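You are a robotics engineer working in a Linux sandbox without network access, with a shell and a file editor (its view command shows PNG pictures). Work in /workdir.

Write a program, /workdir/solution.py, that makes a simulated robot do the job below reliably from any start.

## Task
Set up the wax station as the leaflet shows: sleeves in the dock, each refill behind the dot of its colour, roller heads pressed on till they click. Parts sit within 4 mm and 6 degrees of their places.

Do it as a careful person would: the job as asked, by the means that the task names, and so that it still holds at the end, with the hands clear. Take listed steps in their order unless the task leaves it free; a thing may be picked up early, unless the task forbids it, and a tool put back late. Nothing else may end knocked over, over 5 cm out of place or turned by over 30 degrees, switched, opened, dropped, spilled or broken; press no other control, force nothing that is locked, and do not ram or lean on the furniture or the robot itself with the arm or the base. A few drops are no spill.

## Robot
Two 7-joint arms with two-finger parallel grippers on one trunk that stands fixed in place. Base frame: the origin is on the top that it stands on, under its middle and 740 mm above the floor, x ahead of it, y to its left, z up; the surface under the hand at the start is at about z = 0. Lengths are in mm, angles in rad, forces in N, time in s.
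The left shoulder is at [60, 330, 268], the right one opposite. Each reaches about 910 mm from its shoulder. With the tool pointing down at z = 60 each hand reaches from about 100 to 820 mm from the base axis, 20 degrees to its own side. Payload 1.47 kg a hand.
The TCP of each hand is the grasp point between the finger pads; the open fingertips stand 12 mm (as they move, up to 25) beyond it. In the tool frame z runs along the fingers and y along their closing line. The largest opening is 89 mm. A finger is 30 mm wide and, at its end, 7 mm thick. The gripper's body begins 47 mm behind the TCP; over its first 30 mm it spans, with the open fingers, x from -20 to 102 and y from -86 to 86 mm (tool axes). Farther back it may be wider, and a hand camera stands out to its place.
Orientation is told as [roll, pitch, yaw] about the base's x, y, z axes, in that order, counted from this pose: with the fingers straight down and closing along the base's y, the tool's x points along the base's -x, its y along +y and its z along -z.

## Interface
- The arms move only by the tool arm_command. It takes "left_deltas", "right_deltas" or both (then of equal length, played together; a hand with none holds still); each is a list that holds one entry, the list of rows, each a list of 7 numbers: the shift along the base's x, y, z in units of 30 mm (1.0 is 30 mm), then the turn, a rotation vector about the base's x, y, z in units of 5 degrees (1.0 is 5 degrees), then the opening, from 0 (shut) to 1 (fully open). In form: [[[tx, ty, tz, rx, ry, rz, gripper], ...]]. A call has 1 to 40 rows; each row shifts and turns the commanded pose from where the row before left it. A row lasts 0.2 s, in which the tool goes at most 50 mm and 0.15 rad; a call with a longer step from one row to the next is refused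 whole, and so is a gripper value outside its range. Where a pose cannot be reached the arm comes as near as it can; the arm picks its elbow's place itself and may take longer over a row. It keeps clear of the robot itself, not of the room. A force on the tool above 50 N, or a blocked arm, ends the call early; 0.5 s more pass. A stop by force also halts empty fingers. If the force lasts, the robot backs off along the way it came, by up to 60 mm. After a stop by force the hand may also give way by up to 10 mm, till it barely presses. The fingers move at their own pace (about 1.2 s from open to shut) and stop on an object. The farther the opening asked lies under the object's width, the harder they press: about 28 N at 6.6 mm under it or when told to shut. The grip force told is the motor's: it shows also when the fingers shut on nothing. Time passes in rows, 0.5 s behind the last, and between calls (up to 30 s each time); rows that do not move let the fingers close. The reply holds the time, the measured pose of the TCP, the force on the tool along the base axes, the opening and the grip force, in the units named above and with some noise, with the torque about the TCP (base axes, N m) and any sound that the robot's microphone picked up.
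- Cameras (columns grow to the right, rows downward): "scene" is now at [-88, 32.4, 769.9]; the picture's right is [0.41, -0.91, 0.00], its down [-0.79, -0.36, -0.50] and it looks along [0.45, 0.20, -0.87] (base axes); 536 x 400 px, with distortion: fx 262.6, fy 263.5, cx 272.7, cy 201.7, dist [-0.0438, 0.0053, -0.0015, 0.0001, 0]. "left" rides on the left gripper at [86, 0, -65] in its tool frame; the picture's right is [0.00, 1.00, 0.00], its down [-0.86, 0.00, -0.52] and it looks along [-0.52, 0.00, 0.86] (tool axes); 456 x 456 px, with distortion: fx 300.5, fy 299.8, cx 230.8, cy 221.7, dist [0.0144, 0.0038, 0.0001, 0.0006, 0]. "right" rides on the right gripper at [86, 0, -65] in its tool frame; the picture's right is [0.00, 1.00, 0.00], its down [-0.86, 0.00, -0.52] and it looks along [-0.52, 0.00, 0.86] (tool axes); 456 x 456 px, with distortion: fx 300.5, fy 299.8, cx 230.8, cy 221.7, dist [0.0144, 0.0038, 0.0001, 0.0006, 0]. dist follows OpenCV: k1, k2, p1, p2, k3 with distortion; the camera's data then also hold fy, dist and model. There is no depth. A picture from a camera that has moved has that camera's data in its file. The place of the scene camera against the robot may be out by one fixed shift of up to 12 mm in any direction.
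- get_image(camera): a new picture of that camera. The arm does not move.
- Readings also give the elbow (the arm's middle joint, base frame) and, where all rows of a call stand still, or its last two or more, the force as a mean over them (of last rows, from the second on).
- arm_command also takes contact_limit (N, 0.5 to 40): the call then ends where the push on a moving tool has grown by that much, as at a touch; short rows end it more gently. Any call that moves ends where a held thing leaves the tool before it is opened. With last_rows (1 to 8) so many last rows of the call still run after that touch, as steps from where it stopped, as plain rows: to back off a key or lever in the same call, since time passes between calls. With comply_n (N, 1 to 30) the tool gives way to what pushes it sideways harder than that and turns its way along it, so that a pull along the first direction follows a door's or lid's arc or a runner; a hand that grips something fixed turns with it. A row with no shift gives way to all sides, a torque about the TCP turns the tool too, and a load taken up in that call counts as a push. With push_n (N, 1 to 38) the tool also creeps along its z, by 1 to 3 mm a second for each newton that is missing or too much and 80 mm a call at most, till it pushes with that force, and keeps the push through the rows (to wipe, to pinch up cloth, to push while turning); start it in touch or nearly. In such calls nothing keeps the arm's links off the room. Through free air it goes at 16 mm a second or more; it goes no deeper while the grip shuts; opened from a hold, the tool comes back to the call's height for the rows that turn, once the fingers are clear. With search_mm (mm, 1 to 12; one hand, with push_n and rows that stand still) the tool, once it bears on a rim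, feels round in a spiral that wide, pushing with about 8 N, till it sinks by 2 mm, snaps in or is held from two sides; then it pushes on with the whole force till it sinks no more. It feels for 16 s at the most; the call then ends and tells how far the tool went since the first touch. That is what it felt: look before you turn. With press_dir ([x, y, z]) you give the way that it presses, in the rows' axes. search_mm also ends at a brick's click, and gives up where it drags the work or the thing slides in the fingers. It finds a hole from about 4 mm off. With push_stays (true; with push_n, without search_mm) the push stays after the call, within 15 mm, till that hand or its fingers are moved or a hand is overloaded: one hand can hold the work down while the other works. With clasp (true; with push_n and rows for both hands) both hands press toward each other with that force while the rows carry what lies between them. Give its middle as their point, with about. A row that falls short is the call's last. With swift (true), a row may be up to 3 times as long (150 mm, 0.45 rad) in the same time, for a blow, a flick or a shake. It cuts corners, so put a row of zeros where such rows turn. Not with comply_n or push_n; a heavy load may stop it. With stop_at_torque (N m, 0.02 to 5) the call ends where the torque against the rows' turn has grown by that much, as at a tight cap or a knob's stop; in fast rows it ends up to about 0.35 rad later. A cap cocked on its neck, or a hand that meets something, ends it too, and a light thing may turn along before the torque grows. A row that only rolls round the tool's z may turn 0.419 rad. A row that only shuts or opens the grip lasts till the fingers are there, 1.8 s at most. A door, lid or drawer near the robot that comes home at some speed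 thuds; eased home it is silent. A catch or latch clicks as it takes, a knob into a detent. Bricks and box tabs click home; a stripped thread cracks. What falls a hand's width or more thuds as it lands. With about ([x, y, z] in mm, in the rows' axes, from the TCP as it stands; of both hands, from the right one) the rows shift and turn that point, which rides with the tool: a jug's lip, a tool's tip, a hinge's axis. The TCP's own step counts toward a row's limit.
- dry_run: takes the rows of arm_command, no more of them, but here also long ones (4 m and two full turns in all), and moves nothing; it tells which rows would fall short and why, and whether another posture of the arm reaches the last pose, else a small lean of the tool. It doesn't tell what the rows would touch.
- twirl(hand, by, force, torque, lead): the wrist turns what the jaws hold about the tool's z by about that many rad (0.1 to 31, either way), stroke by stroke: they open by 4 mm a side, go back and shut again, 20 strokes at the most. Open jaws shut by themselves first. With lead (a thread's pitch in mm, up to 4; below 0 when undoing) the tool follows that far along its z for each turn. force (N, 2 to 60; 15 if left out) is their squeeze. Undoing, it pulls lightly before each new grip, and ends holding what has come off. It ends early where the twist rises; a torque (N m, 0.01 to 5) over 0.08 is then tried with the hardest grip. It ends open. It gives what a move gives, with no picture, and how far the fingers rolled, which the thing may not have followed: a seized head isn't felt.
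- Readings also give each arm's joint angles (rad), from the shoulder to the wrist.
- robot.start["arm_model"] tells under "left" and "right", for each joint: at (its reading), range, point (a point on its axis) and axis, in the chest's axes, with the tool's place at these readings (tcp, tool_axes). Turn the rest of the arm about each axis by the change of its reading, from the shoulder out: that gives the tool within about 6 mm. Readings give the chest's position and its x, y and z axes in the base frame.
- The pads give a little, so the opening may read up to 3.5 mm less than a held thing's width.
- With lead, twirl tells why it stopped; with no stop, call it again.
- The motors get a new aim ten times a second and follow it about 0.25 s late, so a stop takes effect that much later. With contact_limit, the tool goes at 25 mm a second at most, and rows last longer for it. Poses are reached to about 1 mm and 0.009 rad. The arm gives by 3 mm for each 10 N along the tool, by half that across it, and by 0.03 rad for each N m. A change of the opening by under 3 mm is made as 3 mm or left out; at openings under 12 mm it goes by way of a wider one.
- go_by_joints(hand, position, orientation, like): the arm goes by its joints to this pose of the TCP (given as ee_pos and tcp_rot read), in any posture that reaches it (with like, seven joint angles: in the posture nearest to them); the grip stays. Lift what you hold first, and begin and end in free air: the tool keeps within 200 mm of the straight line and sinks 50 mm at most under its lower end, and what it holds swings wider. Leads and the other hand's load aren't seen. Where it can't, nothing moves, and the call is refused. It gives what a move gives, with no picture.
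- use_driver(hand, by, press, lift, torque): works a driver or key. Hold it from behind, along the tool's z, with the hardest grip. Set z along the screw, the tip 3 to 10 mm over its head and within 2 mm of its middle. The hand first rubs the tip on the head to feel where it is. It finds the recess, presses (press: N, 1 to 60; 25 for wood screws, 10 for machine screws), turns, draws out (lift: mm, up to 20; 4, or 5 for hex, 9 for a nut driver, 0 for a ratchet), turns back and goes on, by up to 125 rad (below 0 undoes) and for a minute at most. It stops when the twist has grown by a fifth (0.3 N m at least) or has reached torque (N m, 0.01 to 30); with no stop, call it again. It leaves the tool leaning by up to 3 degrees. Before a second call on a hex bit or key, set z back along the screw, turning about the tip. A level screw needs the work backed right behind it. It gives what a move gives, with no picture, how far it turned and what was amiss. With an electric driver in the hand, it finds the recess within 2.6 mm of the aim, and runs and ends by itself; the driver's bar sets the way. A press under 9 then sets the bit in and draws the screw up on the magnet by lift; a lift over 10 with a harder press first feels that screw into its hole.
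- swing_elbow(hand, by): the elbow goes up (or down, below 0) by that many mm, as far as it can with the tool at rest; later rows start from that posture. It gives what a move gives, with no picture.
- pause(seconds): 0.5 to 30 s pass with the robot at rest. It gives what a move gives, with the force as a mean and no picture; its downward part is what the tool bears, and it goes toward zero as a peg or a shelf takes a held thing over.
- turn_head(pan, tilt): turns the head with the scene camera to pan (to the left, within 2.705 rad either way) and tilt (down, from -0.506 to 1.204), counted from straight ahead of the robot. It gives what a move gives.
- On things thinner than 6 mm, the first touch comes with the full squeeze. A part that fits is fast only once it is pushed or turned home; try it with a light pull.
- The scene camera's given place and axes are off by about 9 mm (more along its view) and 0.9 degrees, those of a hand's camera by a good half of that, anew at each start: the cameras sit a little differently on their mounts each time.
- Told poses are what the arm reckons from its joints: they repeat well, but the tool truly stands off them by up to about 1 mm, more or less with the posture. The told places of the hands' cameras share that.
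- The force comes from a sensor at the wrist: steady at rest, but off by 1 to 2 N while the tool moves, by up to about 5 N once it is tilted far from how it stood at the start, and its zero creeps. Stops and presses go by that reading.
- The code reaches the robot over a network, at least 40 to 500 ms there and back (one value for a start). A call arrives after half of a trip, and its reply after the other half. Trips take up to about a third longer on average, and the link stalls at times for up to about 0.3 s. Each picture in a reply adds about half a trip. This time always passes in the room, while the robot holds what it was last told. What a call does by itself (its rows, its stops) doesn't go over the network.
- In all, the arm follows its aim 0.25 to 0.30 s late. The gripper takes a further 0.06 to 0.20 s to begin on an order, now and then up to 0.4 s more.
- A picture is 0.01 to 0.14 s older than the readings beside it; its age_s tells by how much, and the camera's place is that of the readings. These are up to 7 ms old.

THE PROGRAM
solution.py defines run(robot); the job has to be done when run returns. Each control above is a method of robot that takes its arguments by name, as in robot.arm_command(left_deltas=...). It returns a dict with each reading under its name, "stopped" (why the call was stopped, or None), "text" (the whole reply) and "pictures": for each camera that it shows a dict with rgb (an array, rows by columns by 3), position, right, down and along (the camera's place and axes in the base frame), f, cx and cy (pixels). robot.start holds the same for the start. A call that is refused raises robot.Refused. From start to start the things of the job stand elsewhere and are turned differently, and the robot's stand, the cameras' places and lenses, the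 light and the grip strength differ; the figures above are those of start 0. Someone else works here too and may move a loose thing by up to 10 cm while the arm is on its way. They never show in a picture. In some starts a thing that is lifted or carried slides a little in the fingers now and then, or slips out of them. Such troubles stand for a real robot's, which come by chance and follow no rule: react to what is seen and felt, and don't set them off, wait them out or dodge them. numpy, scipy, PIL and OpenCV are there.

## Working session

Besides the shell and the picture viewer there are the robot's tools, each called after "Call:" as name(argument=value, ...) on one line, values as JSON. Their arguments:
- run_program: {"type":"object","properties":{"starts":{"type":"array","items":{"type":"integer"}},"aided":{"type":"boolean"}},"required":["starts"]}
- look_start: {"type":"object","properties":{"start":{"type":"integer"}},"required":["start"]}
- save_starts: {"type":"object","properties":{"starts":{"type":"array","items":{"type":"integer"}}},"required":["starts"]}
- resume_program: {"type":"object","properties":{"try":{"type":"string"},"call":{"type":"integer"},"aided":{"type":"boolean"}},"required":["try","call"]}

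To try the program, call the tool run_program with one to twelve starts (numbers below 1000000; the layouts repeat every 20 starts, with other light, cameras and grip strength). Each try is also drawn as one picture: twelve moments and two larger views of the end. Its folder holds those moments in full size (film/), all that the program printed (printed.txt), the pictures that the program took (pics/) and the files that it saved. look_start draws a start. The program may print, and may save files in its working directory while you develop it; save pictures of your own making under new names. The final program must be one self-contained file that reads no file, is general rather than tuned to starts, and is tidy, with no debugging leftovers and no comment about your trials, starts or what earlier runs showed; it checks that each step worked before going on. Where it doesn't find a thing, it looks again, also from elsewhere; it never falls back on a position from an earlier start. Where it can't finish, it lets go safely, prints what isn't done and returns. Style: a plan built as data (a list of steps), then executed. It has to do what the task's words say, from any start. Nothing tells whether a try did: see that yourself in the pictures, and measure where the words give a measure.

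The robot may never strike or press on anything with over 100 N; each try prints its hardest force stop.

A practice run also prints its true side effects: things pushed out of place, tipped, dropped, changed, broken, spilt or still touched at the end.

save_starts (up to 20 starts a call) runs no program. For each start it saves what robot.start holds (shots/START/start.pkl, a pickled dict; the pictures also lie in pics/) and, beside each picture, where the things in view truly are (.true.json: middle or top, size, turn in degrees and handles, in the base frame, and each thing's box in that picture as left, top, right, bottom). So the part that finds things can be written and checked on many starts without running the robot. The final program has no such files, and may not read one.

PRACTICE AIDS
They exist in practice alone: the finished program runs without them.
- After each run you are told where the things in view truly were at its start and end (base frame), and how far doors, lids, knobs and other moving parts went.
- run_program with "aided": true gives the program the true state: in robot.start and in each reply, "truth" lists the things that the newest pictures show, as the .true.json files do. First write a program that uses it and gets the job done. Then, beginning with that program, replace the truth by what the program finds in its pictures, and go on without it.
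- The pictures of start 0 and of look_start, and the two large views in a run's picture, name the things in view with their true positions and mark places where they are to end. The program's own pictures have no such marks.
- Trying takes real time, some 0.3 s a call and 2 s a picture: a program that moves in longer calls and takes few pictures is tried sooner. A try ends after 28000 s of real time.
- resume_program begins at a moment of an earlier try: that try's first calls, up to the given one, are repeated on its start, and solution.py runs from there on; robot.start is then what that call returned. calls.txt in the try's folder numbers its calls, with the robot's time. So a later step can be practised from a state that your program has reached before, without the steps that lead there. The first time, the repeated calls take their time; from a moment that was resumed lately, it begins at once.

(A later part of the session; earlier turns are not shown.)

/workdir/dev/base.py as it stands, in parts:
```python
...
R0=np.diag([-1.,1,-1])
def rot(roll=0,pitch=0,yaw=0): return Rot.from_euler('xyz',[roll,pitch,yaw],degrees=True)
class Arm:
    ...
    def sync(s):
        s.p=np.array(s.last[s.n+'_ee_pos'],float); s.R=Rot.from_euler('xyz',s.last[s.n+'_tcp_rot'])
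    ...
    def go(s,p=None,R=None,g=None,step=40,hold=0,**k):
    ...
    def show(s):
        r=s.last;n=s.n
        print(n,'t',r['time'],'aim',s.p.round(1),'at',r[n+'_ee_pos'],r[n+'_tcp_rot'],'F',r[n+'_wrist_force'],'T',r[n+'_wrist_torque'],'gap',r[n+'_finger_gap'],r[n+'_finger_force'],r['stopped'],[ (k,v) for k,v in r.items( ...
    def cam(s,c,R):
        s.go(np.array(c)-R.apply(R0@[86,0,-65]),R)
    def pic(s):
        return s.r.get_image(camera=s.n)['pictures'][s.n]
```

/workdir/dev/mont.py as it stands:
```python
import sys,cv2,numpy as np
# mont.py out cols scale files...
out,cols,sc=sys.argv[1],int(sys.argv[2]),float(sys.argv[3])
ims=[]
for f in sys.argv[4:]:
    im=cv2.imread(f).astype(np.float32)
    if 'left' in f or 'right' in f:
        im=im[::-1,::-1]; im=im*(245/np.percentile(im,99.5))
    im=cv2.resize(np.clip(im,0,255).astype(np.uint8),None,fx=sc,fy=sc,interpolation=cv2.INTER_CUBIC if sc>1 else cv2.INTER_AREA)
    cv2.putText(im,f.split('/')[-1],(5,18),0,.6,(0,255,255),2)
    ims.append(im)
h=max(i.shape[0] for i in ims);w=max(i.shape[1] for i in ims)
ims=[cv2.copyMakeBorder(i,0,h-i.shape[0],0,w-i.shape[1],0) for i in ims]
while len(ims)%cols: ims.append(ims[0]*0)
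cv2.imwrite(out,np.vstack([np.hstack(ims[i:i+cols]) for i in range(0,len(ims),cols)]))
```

View /workdir/pics/a.png

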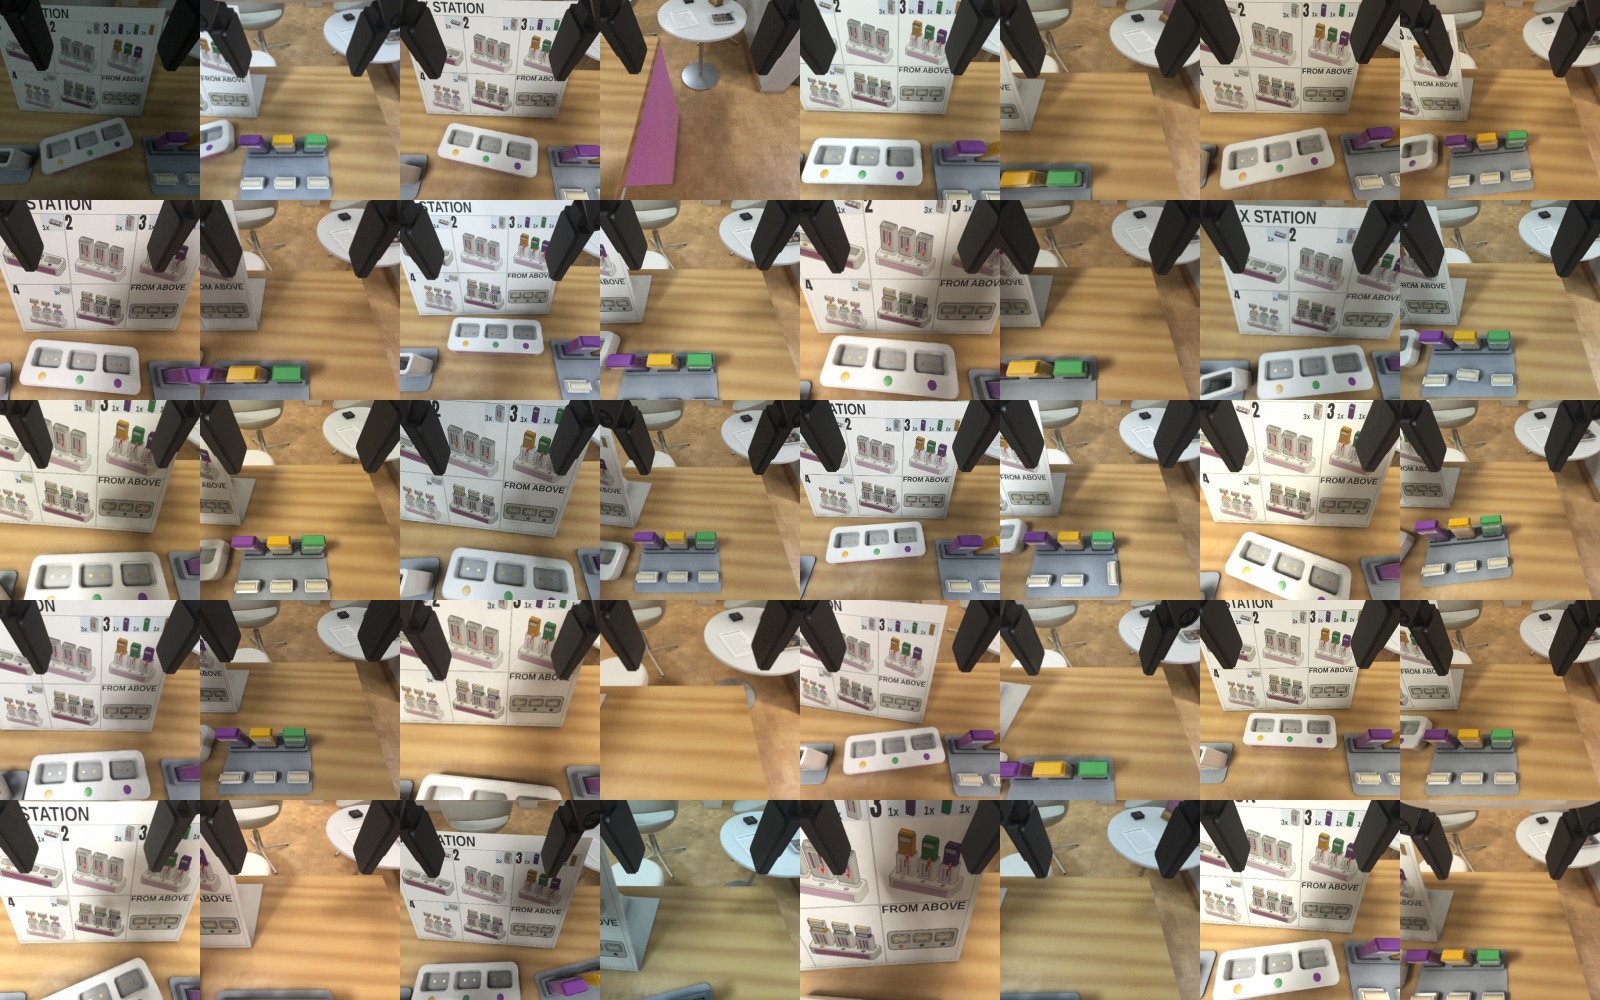

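```bash
cd /workdir; sed -i "s/\[ (k,v) for k,v in r.items() if 'sound' in k\]/[l for l in r['text'].split('\\\\n') if not l.startswith(('left','right','chest','head pan','time'))]/" dev/base.py; cat dev/base.py > solution.py; cat >> solution.py <<'EOF'
def run(robot):
    L=Arm(robot,'left');R=Arm(robot,'right')
    T=robot.start['truth']
    T=T['things'] if isinstance(T,dict) else T
    f=lambda n:[t for t in T if t['name']==n]
    R.go([330,-480,330])
    d=f('wax heater dock')[0]; dy=d['yaw']+90; D=rot(0,0,dy); dc=np.array([*d['centre'][:2],0])
    bay=[dc+D.apply([8,y,0]) for y in (78,0,-78)]
    up=lambda p,z:np.array([p[0],p[1],z])
    def view(tg,dist,Rr):
        ax=Rr.apply(R0@np.array([-.35,0,.937]))
        L.cam(np.array(tg)-ax*dist,Rr); L.go(hold=1); L.pic()
    for dist,p,y in ((230,0,0),(230,25,0),(230,0,45),(250,10,90),(250,10,150),(330,0,60)):
        view(up(dc,46),dist,rot(0,p,y))
    def grab(t,z,op,hz):
        Rr=rot(0,0,t['yaw']+180)
        L.go(up(L.p,max(L.p[2],hz)))
        L.go(up(t['centre'],L.p[2]),Rr,g=op); 
        L.go(up(t['centre'],z+60)); L.pic()
        L.go(up(t['centre'],z),step=15)
        L.go(g=0); L.pic()
        L.go(up(L.p,hz),step=25); 
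    def put(b,z0,z1,op,hz,lim=10):
        L.go(up(b,L.p[2]),rot(0,0,dy+90)); L.pic()
        L.go(up(b,z0),step=20); L.pic()
        L.go(up(b,z1),step=4,contact_limit=lim)
        L.go(hold=2)
        if lim<10:
            for F in (10,20,30,38):
                L.go(hold=8,push_n=F); L.sync()
        L.go(g=op)
        L.go(up(L.p,hz),step=20); L.pic()
    for t,b in zip(sorted(f('heater sleeve'),key=lambda t:t['centre'][1]),bay[::-1]):
        grab(t,98,62,225); put(b,152,100,60,200)
    for n,b in zip(('honey','aloe','berry'),bay):
        grab(f(n+' wax refill')[0],125,50,285); put(b,245,135,45,220)
    for t,b in zip(f('roller head'),bay):
        grab(t,34,48,220); put(b,185,150,45,230,lim=5)
EOF
```

```text
(no output)
```

Call:
run_program(starts=[5], aided=true)

```text
start 5: the program ran to its end; ended at 279 s after 184 calls; force stops 0; side effects: none; picture: runs/004_start5/film.png
truly, at the start (base frame, mm): wax heater dock middle [398.0, 134.0, 23.0], turned -92.0 degrees; heater sleeve middle [320.0, 508.0, 56.0], turned -90.0 degrees; honey wax refill middle [360.0, -140.0, 66.0], turned -90.0 degrees; heater sleeve middle [320.0, 420.0, 56.0], turned -90.0 degrees; aloe wax refill middle [360.0, -212.0, 66.0], turned -90.0 degrees; heater sleeve middle [320.0, 332.0, 56.0], turned -90.0 degrees; berry wax refill middle [360.0, -68.0, 66.0], turned -90.0 degrees; roller head middle [280.0, -60.0, 21.0], turned -90.0 degrees; roller head middle [280.0, -140.0, 21.0], turned -90.0 degrees; roller head middle [280.0, -220.0, 21.0], turned -90.0 degrees; wax station leaflet middle [573.0, 173.0, 133.0], turned -89.0 degrees; wax refill board middle [320.0, -140.0, 15.0], turned -90.0 degrees; heater sleeve board middle [320.0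, 420.0, 3.0], turned -90.0 degrees
truly, at the end (base frame, mm): wax heater dock middle [398.0, 134.0, 23.0], turned -92.0 degrees; heater sleeve middle [409.0, 211.0, 68.0], turned -92.0 degrees; honey wax refill middle [409.0, 210.0, 88.0], turned -92.0 degrees; heater sleeve middle [317.0, 421.0, 56.0], turned -89.0 degrees; aloe wax refill middle [406.0, 131.0, 76.0], turned -91.0 degrees; heater sleeve middle [404.0, 55.0, 68.0], turned -92.0 degrees; berry wax refill middle [404.0, 54.0, 88.0], turned -92.0 degrees; roller head middle [409.0, 210.0, 153.0], turned -92.0 degrees; roller head middle [406.0, 131.0, 149.0], turned -92.0 degrees; roller head middle [118.0, 84.0, 18.0], turned -138.0 degrees; wax station leaflet middle [573.0, 173.0, 133.0], turned -89.0 degrees; wax refill board middle [305.0, -146.0, 15.0], turned -88.0 degrees; heater sleeve board middle [320.0, 420.0, 3.0], turned -90.0 degrees
.  230.] at [271.2, -216.3, 208.0] [0.033, -0.014, 1.572] F [0.0, -0.1, -0.1] T [0.01, 0.0, 0.0] gap 48.0 0.0 None []
left t 251.2 aim [ 280. -220.   94.] at [271.1, -217.0, 71.4] [0.033, -0.016, 1.572] F [-0.2, -0.2, 0.0] T [0.02, -0.03, 0.01] gap 48.0 0.1 None []
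left t 252.9 aim [ 280. -220.   34.] at [275.8, -217.2, 28.7] [0.035, -0.003, 1.576] F [-1.1, 18.2, 30.6] T [-0.08, 0.28, -0.03] gap 51.9 9.2 None []
left t 254.6 aim [ 280. -220.   34.] at [277.3, -226.1, 32.4] [0.007, 0.007, 1.569] F [2.0, 0.9, 27.3] T [0.09, -0.53, -0.09] gap 24.8 28.2 None []
left t 257.2 aim [ 280. -220.  220.] at [270.2, -216.6, 196.9] [0.035, -0.018, 1.569] F [-0.3, 0.3, -0.6] T [-0.04, -0.04, 0.02] gap 24.8 27.9 None []
left t 259.7 aim [403.3  55.8 220. ] at [394.1, 59.7, 197.2] [0.039, -0.016, 1.538] F [-0.4, 0.1, 0.0] T [-0.02, -0.06, 0.01] gap 24.8 27.9 None []
left t 261.1 aim [403.3  55.8 185. ] at [397.0, 57.6, 173.1] [0.023, -0.005, 1.539] F [-2.4, 3.4, 17.2] T [-0.1, -0.2, 0.01] gap 24.8 27.9 None []
left t 262.4 aim [397.4  57.5 172.8] at [397.4, 57.5, 172.8] [0.023, -0.005, 1.541] F [-0.5, 0.1, 0.5] T [-0.03, -0.08, 0.01] gap 24.8 28.1 stopped in row 2 (left hand): the force on the tool changed by as much as was asked; the commanded pose now lies on the row's line, as far along as the tool got ["stopped in row 2 (left hand): the force on the tool changed by as much as was asked; the commanded pose now lies on the row's line, as far along as the tool got"]
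left t 264.6 aim [397.4  57.5 172.8] at [397.6, 58.1, 172.7] [0.021, -0.003, 1.539] F [-0.3, -0.7, 1.7] T [-0.04, -0.08, 0.0] gap 24.8 27.9 None []
left t 267.1 aim [397.4  57.5 172.8] at [398.6, 57.8, 172.4] [0.014, 0.0, 1.541] F [-1.6, 1.4, 10.6] T [-0.02, -0.14, 0.01] gap 24.8 28.2 None []
left t 269.6 aim [398.6  57.8 172.4] at [399.3, 57.5, 172.3] [0.012, -0.002, 1.543] F [-3.6, 4.8, 20.3] T [0.11, -0.09, 0.02] gap 24.8 27.7 None []
left t 272.1 aim [399.3  57.5 172.3] at [400.2, 57.0, 172.3] [0.009, -0.002, 1.545] F [-4.9, 7.0, 28.7] T [0.28, -0.02, 0.04] gap 24.8 27.8 None []
left t 274.7 aim [400.2  57.  172.3] at [401.1, 56.7, 171.3] [0.005, 0.0, 1.545] F [-7.3, 8.1, 37.2] T [0.32, -0.01, 0.08] gap 25.2 27.5 None []
left t 276.9 aim [401.1  56.7 171.3] at [401.1, 57.1, 171.5] [0.005, 0.0, 1.545] F [-0.4, 0.0, 0.0] T [0.0, -0.04, 0.0] gap 45.2 0.1 None []
left t 278.3 aim [401.1  56.7 230. ] at [396.4, 58.1, 208.5] [0.023, -0.003, 1.545] F [-0.4, 0.1, -0.1] T [-0.01, -0.06, 0.01] gap 45.2 0.0 None []
```

```bash
cd /workdir; sed -e 's/left t //; s/ None \[\]//; s/stopped in row.*\["/["/; s/(left hand): the force on the tool changed by as much as was asked; the commanded pose now lies on the row.s line, as far along as the tool got/contact/; s/ T \[[^]]*\]//; s/  */ /g; s/,//g' runs/004_start5/printed.txt | sed -n '2,40p;84,118p'
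```

```text
4.6 aim [403.5 134. 196.5] at [403.5 134.6 196.8] [-0.002 0.003 -0.004] F [0.1 -0.3 0.1] gap 88.8 0.0
5.7 aim [403.5 134. 196.5] at [403.2 134.5 197.0] [-0.002 0.002 -0.004] F [0.3 -0.2 0.2] gap 88.8 0.1
7.5 aim [466.6 134. 180.1] at [467.0 133.4 180.0] [-0.005 0.437 -0.005] F [0.1 0.7 0.0] gap 88.8 0.1
8.6 aim [466.6 134. 180.1] at [467.0 133.9 179.8] [-0.002 0.436 -0.003] F [0.1 0.6 -0.5] gap 88.8 0.0
11.0 aim [401.9 137.9 196.5] at [402.3 138.7 196.2] [-0.005 0.003 0.787] F [0.2 0.0 -0.2] gap 88.8 0.1
12.1 aim [401.9 137.9 196.5] at [402.4 138.6 196.1] [-0.005 0.005 0.786] F [0.3 0.1 0.0] gap 88.8 0.1
14.5 aim [398. 161.9 212.9] at [398.4 161.9 212.3] [-0.002 0.176 1.566] F [0.0 0.1 0.0] gap 88.8 0.1
15.6 aim [398. 161.9 212.9] at [398.6 162.0 212.1] [-0.002 0.176 1.564] F [-0.1 0.1 -0.1] gap 88.8 0.1
18.4 aim [373.8 148. 212.9] at [373.8 147.6 212.6] [0.0 0.178 2.616] F [-0.2 -0.2 0.2] gap 88.8 0.1
19.5 aim [373.8 148. 212.9] at [374.0 147.5 212.7] [0.0 0.178 2.614] F [-0.4 0.0 0.2] gap 88.8 0.1
23.1 aim [383.2 108.5 290.2] at [382.6 108.6 288.8] [-0.002 -0.002 1.042] F [-0.1 0.0 0.2] gap 88.8 0.0
24.2 aim [383.2 108.5 290.2] at [382.5 108.7 288.8] [-0.001 -0.002 1.045] F [0.0 0.0 0.1] gap 88.8 0.1
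25.4 aim [383.2 108.5 290.2] at [382.5 108.7 288.8] [-0.001 -0.002 1.045] F [-0.2 0.1 0.1] gap 88.8 0.0
27.4 aim [320. 332. 290.2] at [319.4 332.4 288.3] [0.0 -0.002 1.571] F [0.0 -0.1 0.0] gap 62.0 0.1
29.0 aim [320. 332. 158.] at [320.1 332.6 156.4] [0.002 -0.002 1.571] F [-0.2 0.0 0.0] gap 62.0 0.1
30.8 aim [320. 332. 98.] at [319.7 332.4 96.6] [0.0 -0.002 1.569] F [-0.1 0.0 -0.1] gap 62.0 0.1
33.0 aim [320. 332. 98.] at [319.6 332.7 96.7] [0.0 -0.002 1.571] F [-0.1 -0.1 0.2] gap 37.9 27.4
35.2 aim [320. 332. 225.] at [319.1 332.2 224.2] [0.0 -0.002 1.569] F [-0.3 0.1 -1.3] gap 37.9 27.6
38.3 aim [403.3 55.8 225. ] at [403.1 57.6 224.6] [0.002 -0.004 1.536] F [-0.4 0.1 -1.5] gap 37.9 27.3
40.9 aim [403.3 55.8 152. ] at [403.5 56.2 151.6] [0.002 -0.004 1.536] F [0.1 0.1 -1.1] gap 37.9 26.7
44.1 aim [403.7 57.2 116.9] at [403.7 57.2 116.9] [-0.003 -0.004 1.536] F [0.4 0.4 1.3] gap 37.9 27.1 ["stopped in row 12 contact"]
45.5 aim [403.7 57.2 116.9] at [403.6 56.9 117.0] [-0.005 -0.007 1.536] F [1.3 2.2 1.2] gap 37.9 27.1
46.8 aim [403.7 57.2 116.9] at [403.2 56.7 116.6] [-0.002 0.0 1.534] F [0.1 -0.2 0.2] gap 60.3 0.0
49.3 aim [403.7 57.2 200. ] at [403.6 56.6 198.9] [0.0 0.002 1.534] F [0.0 0.0 0.0] gap 60.3 0.2
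50.5 aim [403.7 57.2 225. ] at [402.8 56.5 223.6] [0.0 0.0 1.534] F [0.0 0.1 -0.2] gap 60.3 0.1
53.4 aim [320. 420. 225.] at [318.8 419.7 223.8] [0.002 0.003 1.574] F [0.0 -0.2 0.0] gap 60.3 0.2
55.2 aim [320. 420. 158.] at [319.1 419.2 157.1] [0.002 0.002 1.574] F [0.0 0.1 0.0] gap 63.1 0.1
56.9 aim [320. 420. 98.] at [318.6 419.3 97.7] [0.004 0.002 1.574] F [-0.3 0.1 0.2] gap 63.1 0.0
59.0 aim [320. 420. 98.] at [319.2 419.2 97.0] [0.0 0.002 1.574] F [0.2 0.0 0.2] gap 37.9 27.4
60.9 aim [319.3 418.8 192.3] at [319.3 418.8 192.3] [0.004 0.0 1.573] F [0.0 0.2 -0.2] gap 3.2 1.4 stopped in row 5 (left hand): the held thing left the tool; the commanded pose is now the measured one ['stopped in row 5 (left hand): the held thing left the tool; the commanded pose is now the measured one']
64.1 aim [406. 133.7 192.3] at [405.9 135.7 192.9] [-0.002 0.0 1.534] F [-0.2 0.0 -0.1] gap 0.0 22.7
66.5 aim [406. 133.7 152. ] at [405.1 133.7 152.7] [-0.004 0.0 1.533] F [-0.1 0.1 0.1] gap 0.0 22.1
70.1 aim [406. 133.7 100. ] at [405.5 134.1 100.3] [-0.004 -0.002 1.534] F [-0.1 0.0 0.2] gap 0.0 22.7
71.4 aim [406. 133.7 100. ] at [405.5 134.1 100.6] [-0.004 -0.002 1.534] F [0.0 -0.1 0.2] gap 0.0 22.8
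73.1 aim [406. 133.7 100. ] at [405.5 134.0 100.5] [-0.004 -0.002 1.534] F [0.0 -0.1 0.2] gap 59.6 0.1
74.8 aim [406. 133.7 200. ] at [405.1 134.2 200.9] [-0.003 0.0 1.533] F [0.1 -0.2 0.1] gap 59.6 0.1
76.0 aim [406. 133.7 225. ] at [405.3 133.6 225.4] [-0.003 0.0 1.533] F [-0.2 -0.1 -0.5] gap 59.6 0.1
79.5 aim [320. 508. 225.] at [319.6 507.7 225.2] [0.0 0.002 1.571] F [-0.2 -0.4 -0.2] gap 62.4 0.0
81.5 aim [320. 508. 158.] at [320.3 508.9 158.7] [-0.002 0.002 1.571] F [-0.4 -0.2 -0.1] gap 62.4 0.0
176.8 aim [402.5 56. 147.7] at [401.1 56.0 147.5] [0.002 -0.004 1.54] F [-0.2 -0.2 0.1] gap 45.2 0.1
178.3 aim [402.5 56. 220. ] at [400.7 56.5 220.2] [-0.002 0.0 1.54] F [-0.2 0.0 0.0] gap 45.2 0.1
179.5 aim [402.5 56. 220. ] at [400.6 56.4 219.8] [0.0 -0.002 1.54] F [-0.2 -0.1 0.2] gap 45.2 0.0
181.3 aim [280. -60. 220.] at [277.7 -59.8 219.9] [0.002 -0.001 1.569] F [-0.9 0.2 -0.1] gap 48.4 0.1
182.8 aim [280. -60. 94.] at [279.2 -60.1 94.1] [0.005 -0.004 1.571] F [-0.2 0.0 0.0] gap 48.4 0.2
184.6 aim [280. -60. 34.] at [278.7 -58.9 33.9] [0.005 -0.004 1.571] F [-0.1 -0.1 0.1] gap 48.4 0.1
186.3 aim [280. -60. 34.] at [278.7 -59.1 34.3] [0.005 -0.004 1.571] F [0.0 -0.3 0.2] gap 25.2 28.5
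188.9 aim [280. -60. 220.] at [277.9 -59.6 220.0] [0.007 -0.004 1.571] F [-0.5 -0.3 -0.3] gap 25.2 28.1
191.3 aim [408.7 211.7 220. ] at [407.2 213.4 219.6] [0.004 0.004 1.541] F [-0.4 -0.3 -0.1] gap 25.2 28.2
192.6 aim [408.7 211.7 185. ] at [406.9 212.7 184.6] [0.005 0.004 1.541] F [-0.3 -0.2 -0.1] gap 24.8 28.2
194.7 aim [408.2 212. 173.1] at [408.2 212.0 173.1] [0.004 0.004 1.539] F [0.0 0.1 1.1] gap 24.8 27.9 ["stopped in row 6 contact"]
196.0 aim [408.2 212. 173.1] at [407.9 212.0 173.1] [0.004 0.004 1.539] F [0.3 0.2 1.4] gap 24.8 27.8
198.6 aim [408.2 212. 173.1] at [409.0 212.2 171.4] [-0.002 0.005 1.539] F [-0.2 0.6 8.9] gap 24.8 28.0
201.1 aim [409. 212.2 171.4] at [410.6 211.9 169.8] [-0.004 0.0 1.534] F [-2.1 3.3 19.3] gap 24.8 27.9
203.6 aim [410.6 211.9 169.8] at [411.1 211.6 165.1] [-0.004 0.0 1.534] F [-5.2 3.8 29.0] gap 24.8 27.7 None ['heard: snap']
206.1 aim [411.1 211.6 165.1] at [412.0 210.8 160.4] [-0.006 0.007 1.532] F [-5.5 2.8 32.3] gap 24.8 27.9
208.3 aim [412. 210.8 160.4] at [410.8 211.0 160.8] [-0.006 0.007 1.532] F [-0.3 0.1 0.2] gap 44.8 0.0
209.9 aim [412. 210.8 230. ] at [406.8 212.5 212.8] [0.005 0.002 1.532] F [-0.6 0.0 0.0] gap 44.8 0.0
211.1 aim [412. 210.8 230. ] at [406.9 212.5 212.8] [0.005 0.002 1.532] F [-0.6 0.1 -0.1] gap 44.8 0.0
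214.6 aim [ 280. -140. 230.] at [275.7 -138.0 213.1] [0.007 -0.009 1.569] F [-0.2 -0.2 0.0] gap 48.0 0.1
216.1 aim [ 280. -140. 94.] at [276.1 -138.0 77.5] [0.007 -0.011 1.569] F [-0.5 0.0 0.2] gap 48.0 0.0
218.0 aim [ 280. -140. 34.] at [277.2 -137.9 29.3] [0.01 0.0 1.569] F [-3.4 12.3 25.6] gap 50.8 7.5
220.3 aim [ 280. -140. 34.] at [279.1 -144.3 32.3] [-0.004 0.005 1.578] F [-1.0 1.2 23.9] gap 25.2 28.2
223.7 aim [ 280. -140. 220.] at [275.3 -139.2 201.8] [0.009 -0.007 1.574] F [-0.3 -0.1 0.1] gap 24.8 28.4
226.0 aim [406. 133.7 220. ] at [400.7 135.3 202.0] [0.009 -0.007 1.543] F [-0.4 0.0 -0.1] gap 24.8 28.4
227.4 aim [406. 133.7 185. ] at [400.8 135.1 167.0] [0.009 -0.007 1.545] F [-0.2 0.0 0.1] gap 24.8 27.6
229.2 aim [401.6 134.4 159.8] at [401.6 134.4 159.8] [0.009 -0.007 1.536] F [-0.3 0.2 1.3] gap 24.8 27.8 ["stopped in row 5 contact"]
230.6 aim [401.6 134.4 159.8] at [400.1 134.9 159.8] [0.009 -0.007 1.536] F [-0.3 0.0 0.4] gap 24.8 27.9
233.1 aim [401.6 134.4 159.8] at [403.3 134.1 159.8] [-0.002 -0.004 1.538] F [-0.5 2.2 10.6] gap 24.8 28.5
235.6 aim [403.3 134.1 159.8] at [405.4 133.3 159.5] [-0.012 -0.001 1.539] F [-0.6 3.3 20.2] gap 24.8 28.1
238.1 aim [405.4 133.3 159.5] at [407.6 132.5 159.4] [-0.018 0.004 1.539] F [-1.1 3.4 28.9] gap 24.8 28.5
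240.7 aim [407.6 132.5 159.4] at [409.9 131.8 158.0] [-0.026 0.007 1.539] F [-0.5 3.9 36.9] gap 25.2 28.0
242.6 aim [409.9 131.8 158. ] at [410.0 131.7 157.6] [-0.026 0.007 1.539] F [-0.4 0.2 0.1] gap 45.2 0.0
244.1 aim [409.9 131.8 230. ] at [400.6 135.1 207.0] [0.007 -0.003 1.539] F [-0.2 0.1 0.0] gap 45.2 0.1
245.3 aim [409.9 131.8 230. ] at [400.5 134.8 206.7] [0.007 -0.003 1.539] F [-0.2 0.1 -0.3] gap 45.2 0.1
```

```bash
cd /workdir; sed -e 's/left t //; s/ None \[\]//; s/stopped in row.*\["/["/; s/(left hand): the force on the tool changed by as much as was asked; the commanded pose now lies on the row.s line, as far along as the tool got/contact/; s/ T \[[^]]*\]//; s/  */ /g; s/,//g' runs/004_start5/printed.txt | sed -n '42,47p;52,59p;77,83p'; P=runs/004_start5/pics; ls $P/*left.png | wc -l; python3 dev/mont.py pics/a.png 5 0.75 $(ls $P/*left.png | sed -n '8,12p;18,27p;38,42p')
```

```text
85.0 aim [320. 508. 98.] at [319.6 508.2 99.4] [-0.002 0.002 1.571] F [0.5 0.1 0.7] gap 37.9 27.3
87.2 aim [320. 508. 225.] at [319.3 507.9 225.9] [0.0 0.002 1.571] F [-0.1 0.2 -1.5] gap 37.9 27.7
89.5 aim [408.7 211.7 225. ] at [408.4 211.4 225.9] [0.0 0.002 1.533] F [-0.2 -0.1 -1.2] gap 37.9 27.8
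91.3 aim [408.7 211.7 152. ] at [408.8 212.0 153.2] [-0.002 0.001 1.534] F [0.0 -0.1 -1.0] gap 37.9 27.9
94.5 aim [409.3 212.8 117.4] at [409.3 212.8 117.4] [0.0 0.004 1.533] F [-0.8 0.1 0.8] gap 37.9 27.6 ["stopped in row 12 contact"]
95.9 aim [409.3 212.8 117.4] at [409.2 212.8 117.4] [-0.002 0.002 1.534] F [-0.5 0.0 0.1] gap 37.9 27.7
104.5 aim [ 360. -140. 185.] at [359.2 -140.5 185.2] [0.002 -0.004 1.574] F [0.0 -0.3 0.1] gap 50.4 0.1
106.3 aim [ 360. -140. 125.] at [359.5 -140.3 124.9] [0.002 -0.004 1.574] F [0.1 -0.1 0.0] gap 50.4 0.0
108.0 aim [ 360. -140. 125.] at [359.5 -140.3 124.7] [0.002 -0.004 1.574] F [0.1 -0.3 -0.1] gap 23.2 27.4
110.4 aim [ 360. -140. 285.] at [358.8 -140.3 285.4] [0.002 -0.004 1.574] F [-0.1 -0.1 -1.5] gap 23.2 28.2
113.8 aim [408.7 211.7 285. ] at [407.8 210.4 284.6] [0.0 -0.004 1.536] F [-0.4 -0.2 -1.1] gap 23.2 27.4
115.3 aim [408.7 211.7 245. ] at [407.9 210.2 244.7] [0.0 -0.004 1.536] F [-0.3 0.0 -1.0] gap 23.2 28.4
121.9 aim [409. 210.1 145.4] at [409.0 210.1 145.4] [0.0 -0.004 1.536] F [-0.3 0.0 0.2] gap 22.8 27.7 ["stopped in row 28 contact"]
124.0 aim [409. 210.1 145.4] at [408.1 211.0 145.3] [-0.002 -0.004 1.536] F [0.2 -0.5 0.0] gap 22.8 27.8
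160.2 aim [360. -68. 125.] at [357.8 -67.3 125.2] [0.0 -0.002 1.574] F [0.0 -0.1 -0.2] gap 50.4 0.1
161.9 aim [360. -68. 125.] at [358.0 -67.1 126.3] [0.0 -0.002 1.574] F [-0.1 0.0 0.4] gap 23.2 28.2
164.3 aim [360. -68. 285.] at [357.8 -67.4 286.5] [0.0 0.0 1.574] F [-0.1 -0.2 -1.6] gap 23.2 28.5
166.0 aim [403.3 55.8 285. ] at [400.7 56.6 286.8] [-0.002 0.002 1.539] F [-0.2 -0.2 -0.9] gap 23.2 28.1
167.3 aim [403.3 55.8 245. ] at [401.2 56.2 246.1] [-0.002 0.002 1.541] F [-0.1 -0.2 -1.3] gap 23.2 28.2
173.9 aim [402.5 56. 147.7] at [402.5 56.0 147.7] [-0.005 0.0 1.539] F [0.9 0.5 0.5] gap 22.8 27.9 ["stopped in row 28 contact"]
175.3 aim [402.5 56. 147.7] at [401.9 56.4 147.7] [-0.011 0.003 1.539] F [2.2 -1.0 -0.3] gap 22.8 28.0
52
```

View /workdir/pics/a.png

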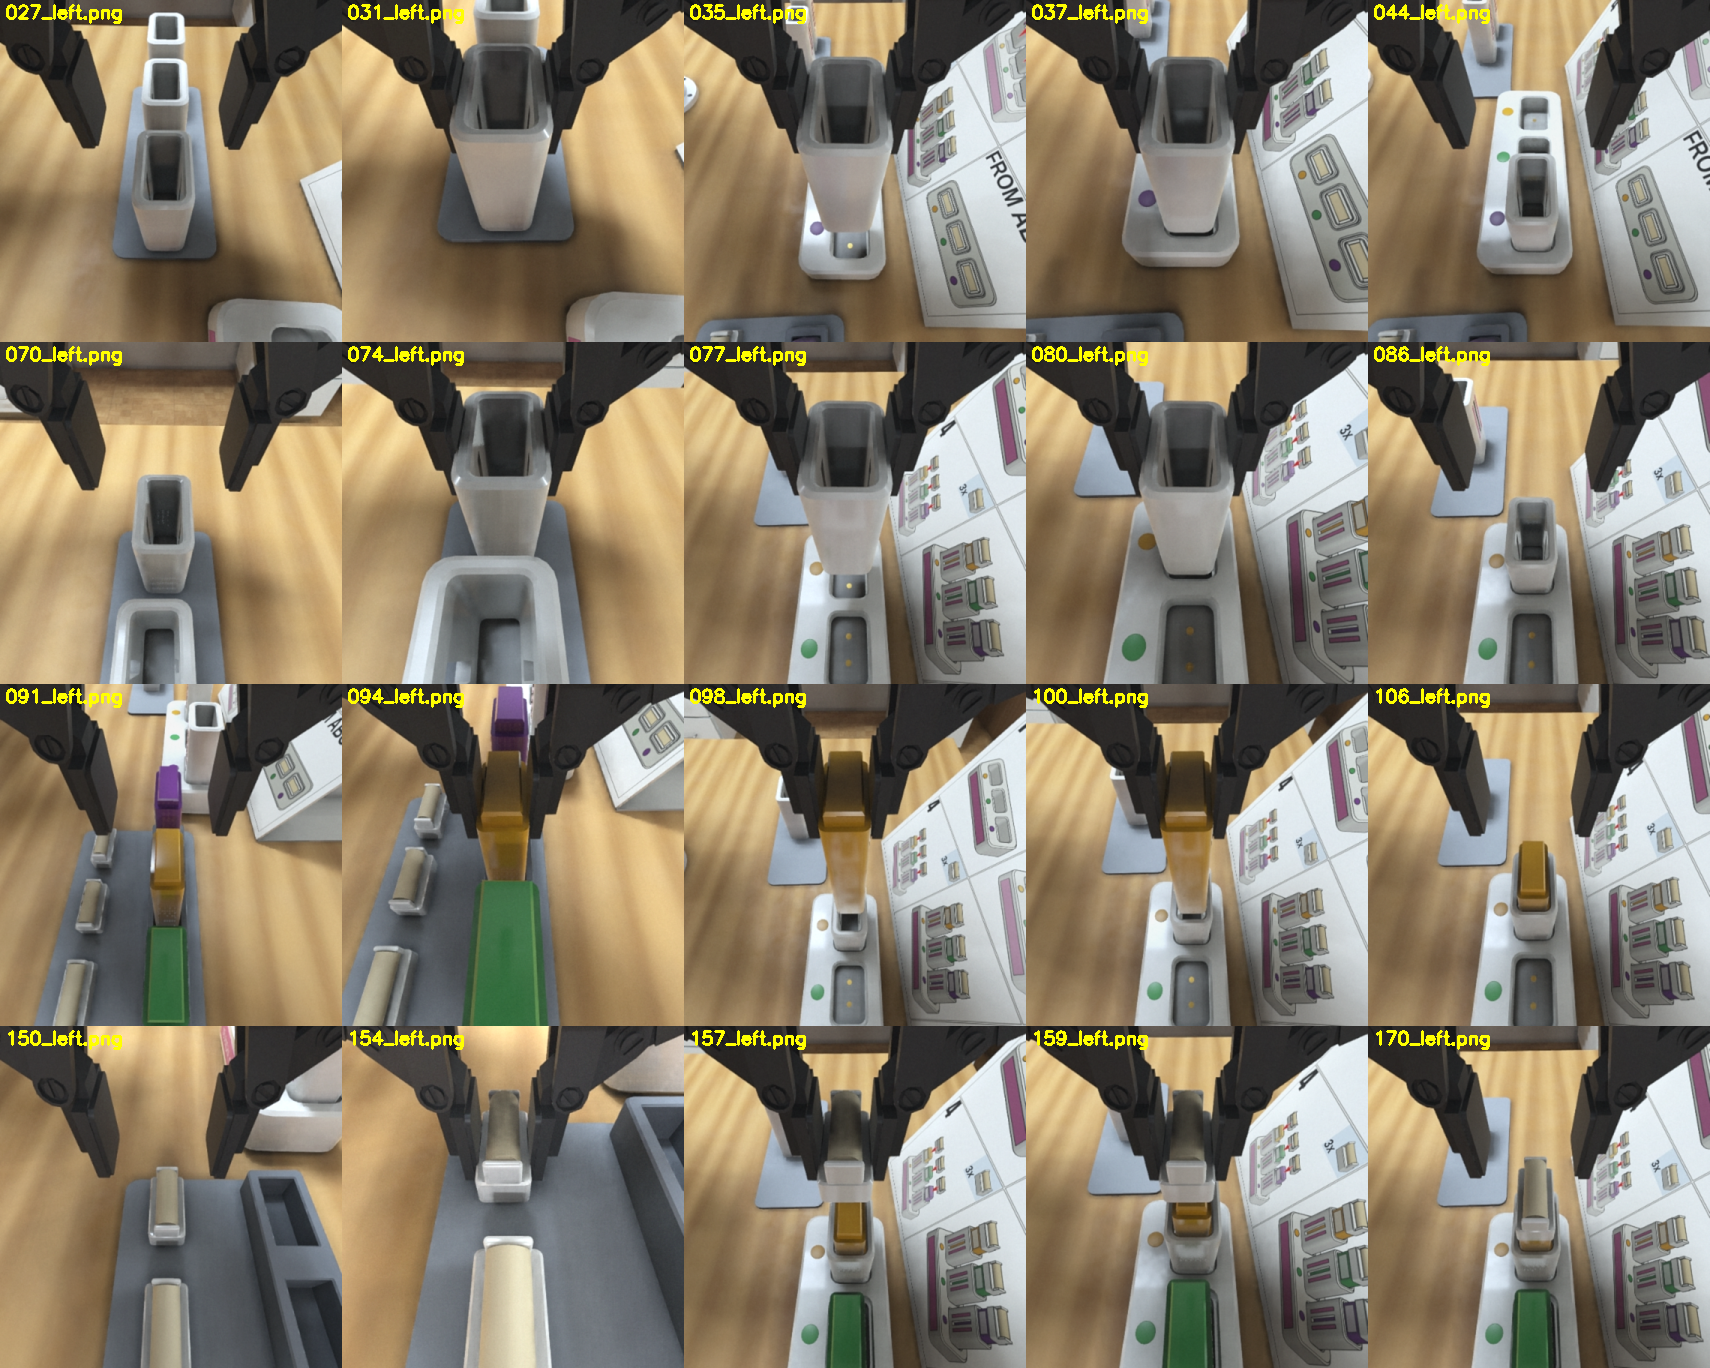

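```bash
cd /workdir; df -h . | tail -1; cat > dev/base2.py <<'EOF'
import numpy as np, cv2, pickle, json
from scipy.spatial.transform import Rotation as Rot
np.set_printoptions(suppress=True,precision=1)
R0=np.diag([-1.,1,-1])
def rot(roll=0,pitch=0,yaw=0): return Rot.from_euler('xyz',[roll,pitch,yaw],degrees=True)
up=lambda p,z:np.array([p[0],p[1],z],float)
META=[]
class Arm:
    def __init__(s,robot,name):
        s.r=robot;s.n=name;s.last=robot.start
        s.sync(); s.g=min(1,s.last[name+'_finger_gap']/88.8)
    def at(s): return np.array(s.last[s.n+'_ee_pos'],float)
    def Rat(s): return Rot.from_euler('xyz',s.last[s.n+'_tcp_rot'])
    def F(s): return np.array(s.last[s.n+'_wrist_force'],float)
    def gap(s): return s.last[s.n+'_finger_gap']
    def sync(s): s.p=s.at(); s.R=s.Rat()
    def go(s,p=None,R=None,g=None,step=40,hold=0,say=None,**k):
        p=s.p if p is None else np.array(p,float); R=s.R if R is None else R
        if g is not None: s.g=min(1,g/88.8)
        p0=s.p; d=p-s.p; w=(R*s.R.inv()).as_rotvec()
        n=int(max(1,np.ceil(np.linalg.norm(d)/step),np.ceil(np.linalg.norm(w)/.13)))
        rows=[[*map(float,d/n/30),*map(float,np.degrees(w)/n/5),float(s.g)]]*n+[[0,0,0,0,0,0,float(s.g)]]*hold
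        s.p=p;s.R=R
        for i in range(0,len(rows),40):
            r=s.last=s.r.arm_command(**{s.n+'_deltas':[rows[i:i+40]]},**k)
            if r['stopped']:
                if "row's line" in r['stopped']:
                    u=d/np.linalg.norm(d); s.p=p0+u*((s.at()-p0)@u)
                else: s.sync()
                break
        ex=[l for l in r['text'].split('\n') if not l.startswith(('left','right','chest','head pan','time')) and "row's line" not in l]
        if say or ex: print(say,'t',r['time'],'at',s.at(),'err',s.at()-s.p,'F',s.F(),'T',r[s.n+'_wrist_torque'],'gap',s.gap(),r[s.n+'_finger_force'],ex or '')
        return r
    def cam(s,c,R):
        s.go(np.array(c)-R.apply(R0@[86,0,-65]),R,hold=1)
    def view(s,tg,dist,R,tag):
        ax=R.apply(R0@np.array([-.35,0,.937]))
        s.cam(np.array(tg)-ax*dist,R); return s.pic(tag)
    def pic(s,tag,cam=None):
        r=s.r.get_image(camera=cam or s.n)
        T=r.get('truth'); T=T['things'] if isinstance(T,dict) else T
        META.append(dict(tag=tag,cam=cam or s.n,truth=T,pos=r[s.n+'_ee_pos'],rot=r[s.n+'_tcp_rot'],gap=r[s.n+'_finger_gap'],t=r['time']))
        json.dump(META,open('meta.json','w'),default=lambda a:np.asarray(a).tolist())
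        return T
EOF
cat dev/base2.py > solution.py; cat >> solution.py <<'EOF'
def run(robot):
    L=Arm(robot,'left');R=Arm(robot,'right')
    rng=np.random.default_rng(int(abs(L.p[0]*10+robot.start['pictures']['scene']['f']*10)))
    R.go(up(R.p,340)); R.go([260,-600,340])
    L.go(up(L.p,330))
    W={}
    def upd(T):
        for t in T:
            l=W.setdefault(t['name'],[]); n=3 if t['name'] in('heater sleeve','roller head') else 1
            d=[np.linalg.norm(np.subtract(o['centre'],t['centre'])) for o in l]
            if d and min(d)<5: l[int(np.argmin(d))].update(t); continue
            if len(l)<n: l.append(dict(t)); continue
            c=[o for o in l if not any(u['name']==t['name'] and np.linalg.norm(np.subtract(o['centre'],u['centre']))<5 for u in T)]
            h=[o for o in c if o.get('held')]
            o=h[0] if h else min(c,key=lambda o:np.linalg.norm(np.subtract(o['centre'],t['centre'])))
            if not h: print('MOVED',META[-1]['tag'],META[-1]['t'],t['name'],o['centre'],o['yaw'],'->',t['centre'],t['yaw'],t['tilt'])
            o.update(t)
    for y in (-160,160,480):
        L.cam([320,y,440],rot(0,25,90)); upd(L.pic('survey'))
    upd(L.pic('scene','scene'))
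    d=W['wax heater dock'][0]
    for dist,p,y in ((260,0,160),(230,25,100),(210,0,60),(260,20,15),(220,0,0)):
        upd(L.view(up(d['centre'],46)+[-15,0,0],dist,rot(0,p,y),'calib'))
    def bay(i):
        return up(d['centre'],0)+rot(0,0,d['yaw']+90).apply([8,78-78*i,0])
    def lost(t,r):
        if r['stopped'] and 'left the tool' in r['stopped'] or L.gap()<15:
            L.go(up(L.p,300),g=89); upd(L.pic('lost')); upd(L.pic('lost','scene')); print('DROPPED',t)
            for y in (50,130): upd(L.view(t['centre'],300,rot(0,15,y),'lost'))
            return True
    def job(t,i,dz,op,hz,z0,z1,head=False):
      for k in range(3):
        L.go(up(L.p,max(L.p[2],230)),g=89)
        Y=lambda:(t['yaw']+180-20)%180+20
        top=lambda:up(t['centre'],t['foot_top_z'][1])
        if abs(t['tilt'])>10: return
        upd(L.view(top(),240 if head else 190,rot(0,15,Y()+40),'near'))
        L.go(up(top(),L.p[2]),rot(0,0,Y()))
        L.go(top()+[0,0,60],hold=1); upd(L.pic('hover'))
        L.go(top()+[0,0,35],rot(0,0,Y()),g=op,hold=1); upd(L.pic('hover2'))
        L.go(top()+[0,0,35],rot(0,0,Y()))
        L.go(top()+[0,0,dz],step=15,contact_limit=10)
        L.go(g=0); t['held']=True
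        if lost(t,L.go(up(L.p,hz),step=25)): continue
        Rr=lambda:rot(0,0,d['yaw']+180)
        if lost(t,L.go(up(bay(i),hz)+[-110,0,0],Rr(),hold=1)): continue
        upd(L.pic('held')); print('inhand',t['name'],L.Rat().inv().apply(t['centre']-L.at()),t['tilt'])
        if lost(t,L.go(up(bay(i),hz)+[0,70,0],Rr(),hold=1)): continue
        upd(L.pic('held2'))
        off=np.array([rng.uniform(-4,4),rng.uniform(-4,4),0])
        gone=False
        for f in (1,.5,0):
            ih=(t['centre']-L.at())*[0,1,0] if f==1 else ih
            tg=up(bay(i),z0+14)+off*f-ih
            if lost(t,L.go(up(tg,max(L.p[2],tg[2])))) or lost(t,L.go(tg,step=20,hold=1)): gone=True;break
            e0=L.at()-tg; L.go(L.p-e0*[1,1,0],hold=1); e1=L.at()-tg
            if f==1: upd(L.pic('above'))
            L.go(up(L.p,z1-6),step=3,contact_limit=6)
            L.go(hold=2,say=f"INS {t['name'][:7]} off {off[:2]*f} e {e0[:2]} {e1[:2]} left {L.at()[2]-z1:.1f}")
            if L.at()[2]<z1+(6 if head else 14): break
            L.go(L.p+[0,0,-2],hold=2,say='  more')
            L.go(up(L.p,z0+14))
        if gone: continue
        if head:
            L.go(up(L.p,z1-12),step=2,contact_limit=38,say='PRESS')
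        L.go(g=op); L.go(up(L.p,215),step=20,g=op); L.go(g=89); upd(L.pic('after')); t['held']=False
        print('END',t['name'],t['centre']-bay(i),t['tilt'])
        return
    for t,i in zip(sorted(W['heater sleeve'],key=lambda t:t['centre'][1]),(2,1,0)):
        job(t,i,-8,54,235,138,110)
    for i,n in enumerate(('honey','aloe','berry')):
        job(W[n+' wax refill'][0],i,1,45,290,235,147)
    for i,t in enumerate(W['roller head']):
        job(t,i,-1,42,225,175,167,True)
    L.view(up(d['centre'],100),260,rot(0,-15,0),'final')
EOF
```

```text
/dev/vda        252G  1.5G   80G   2% /
```

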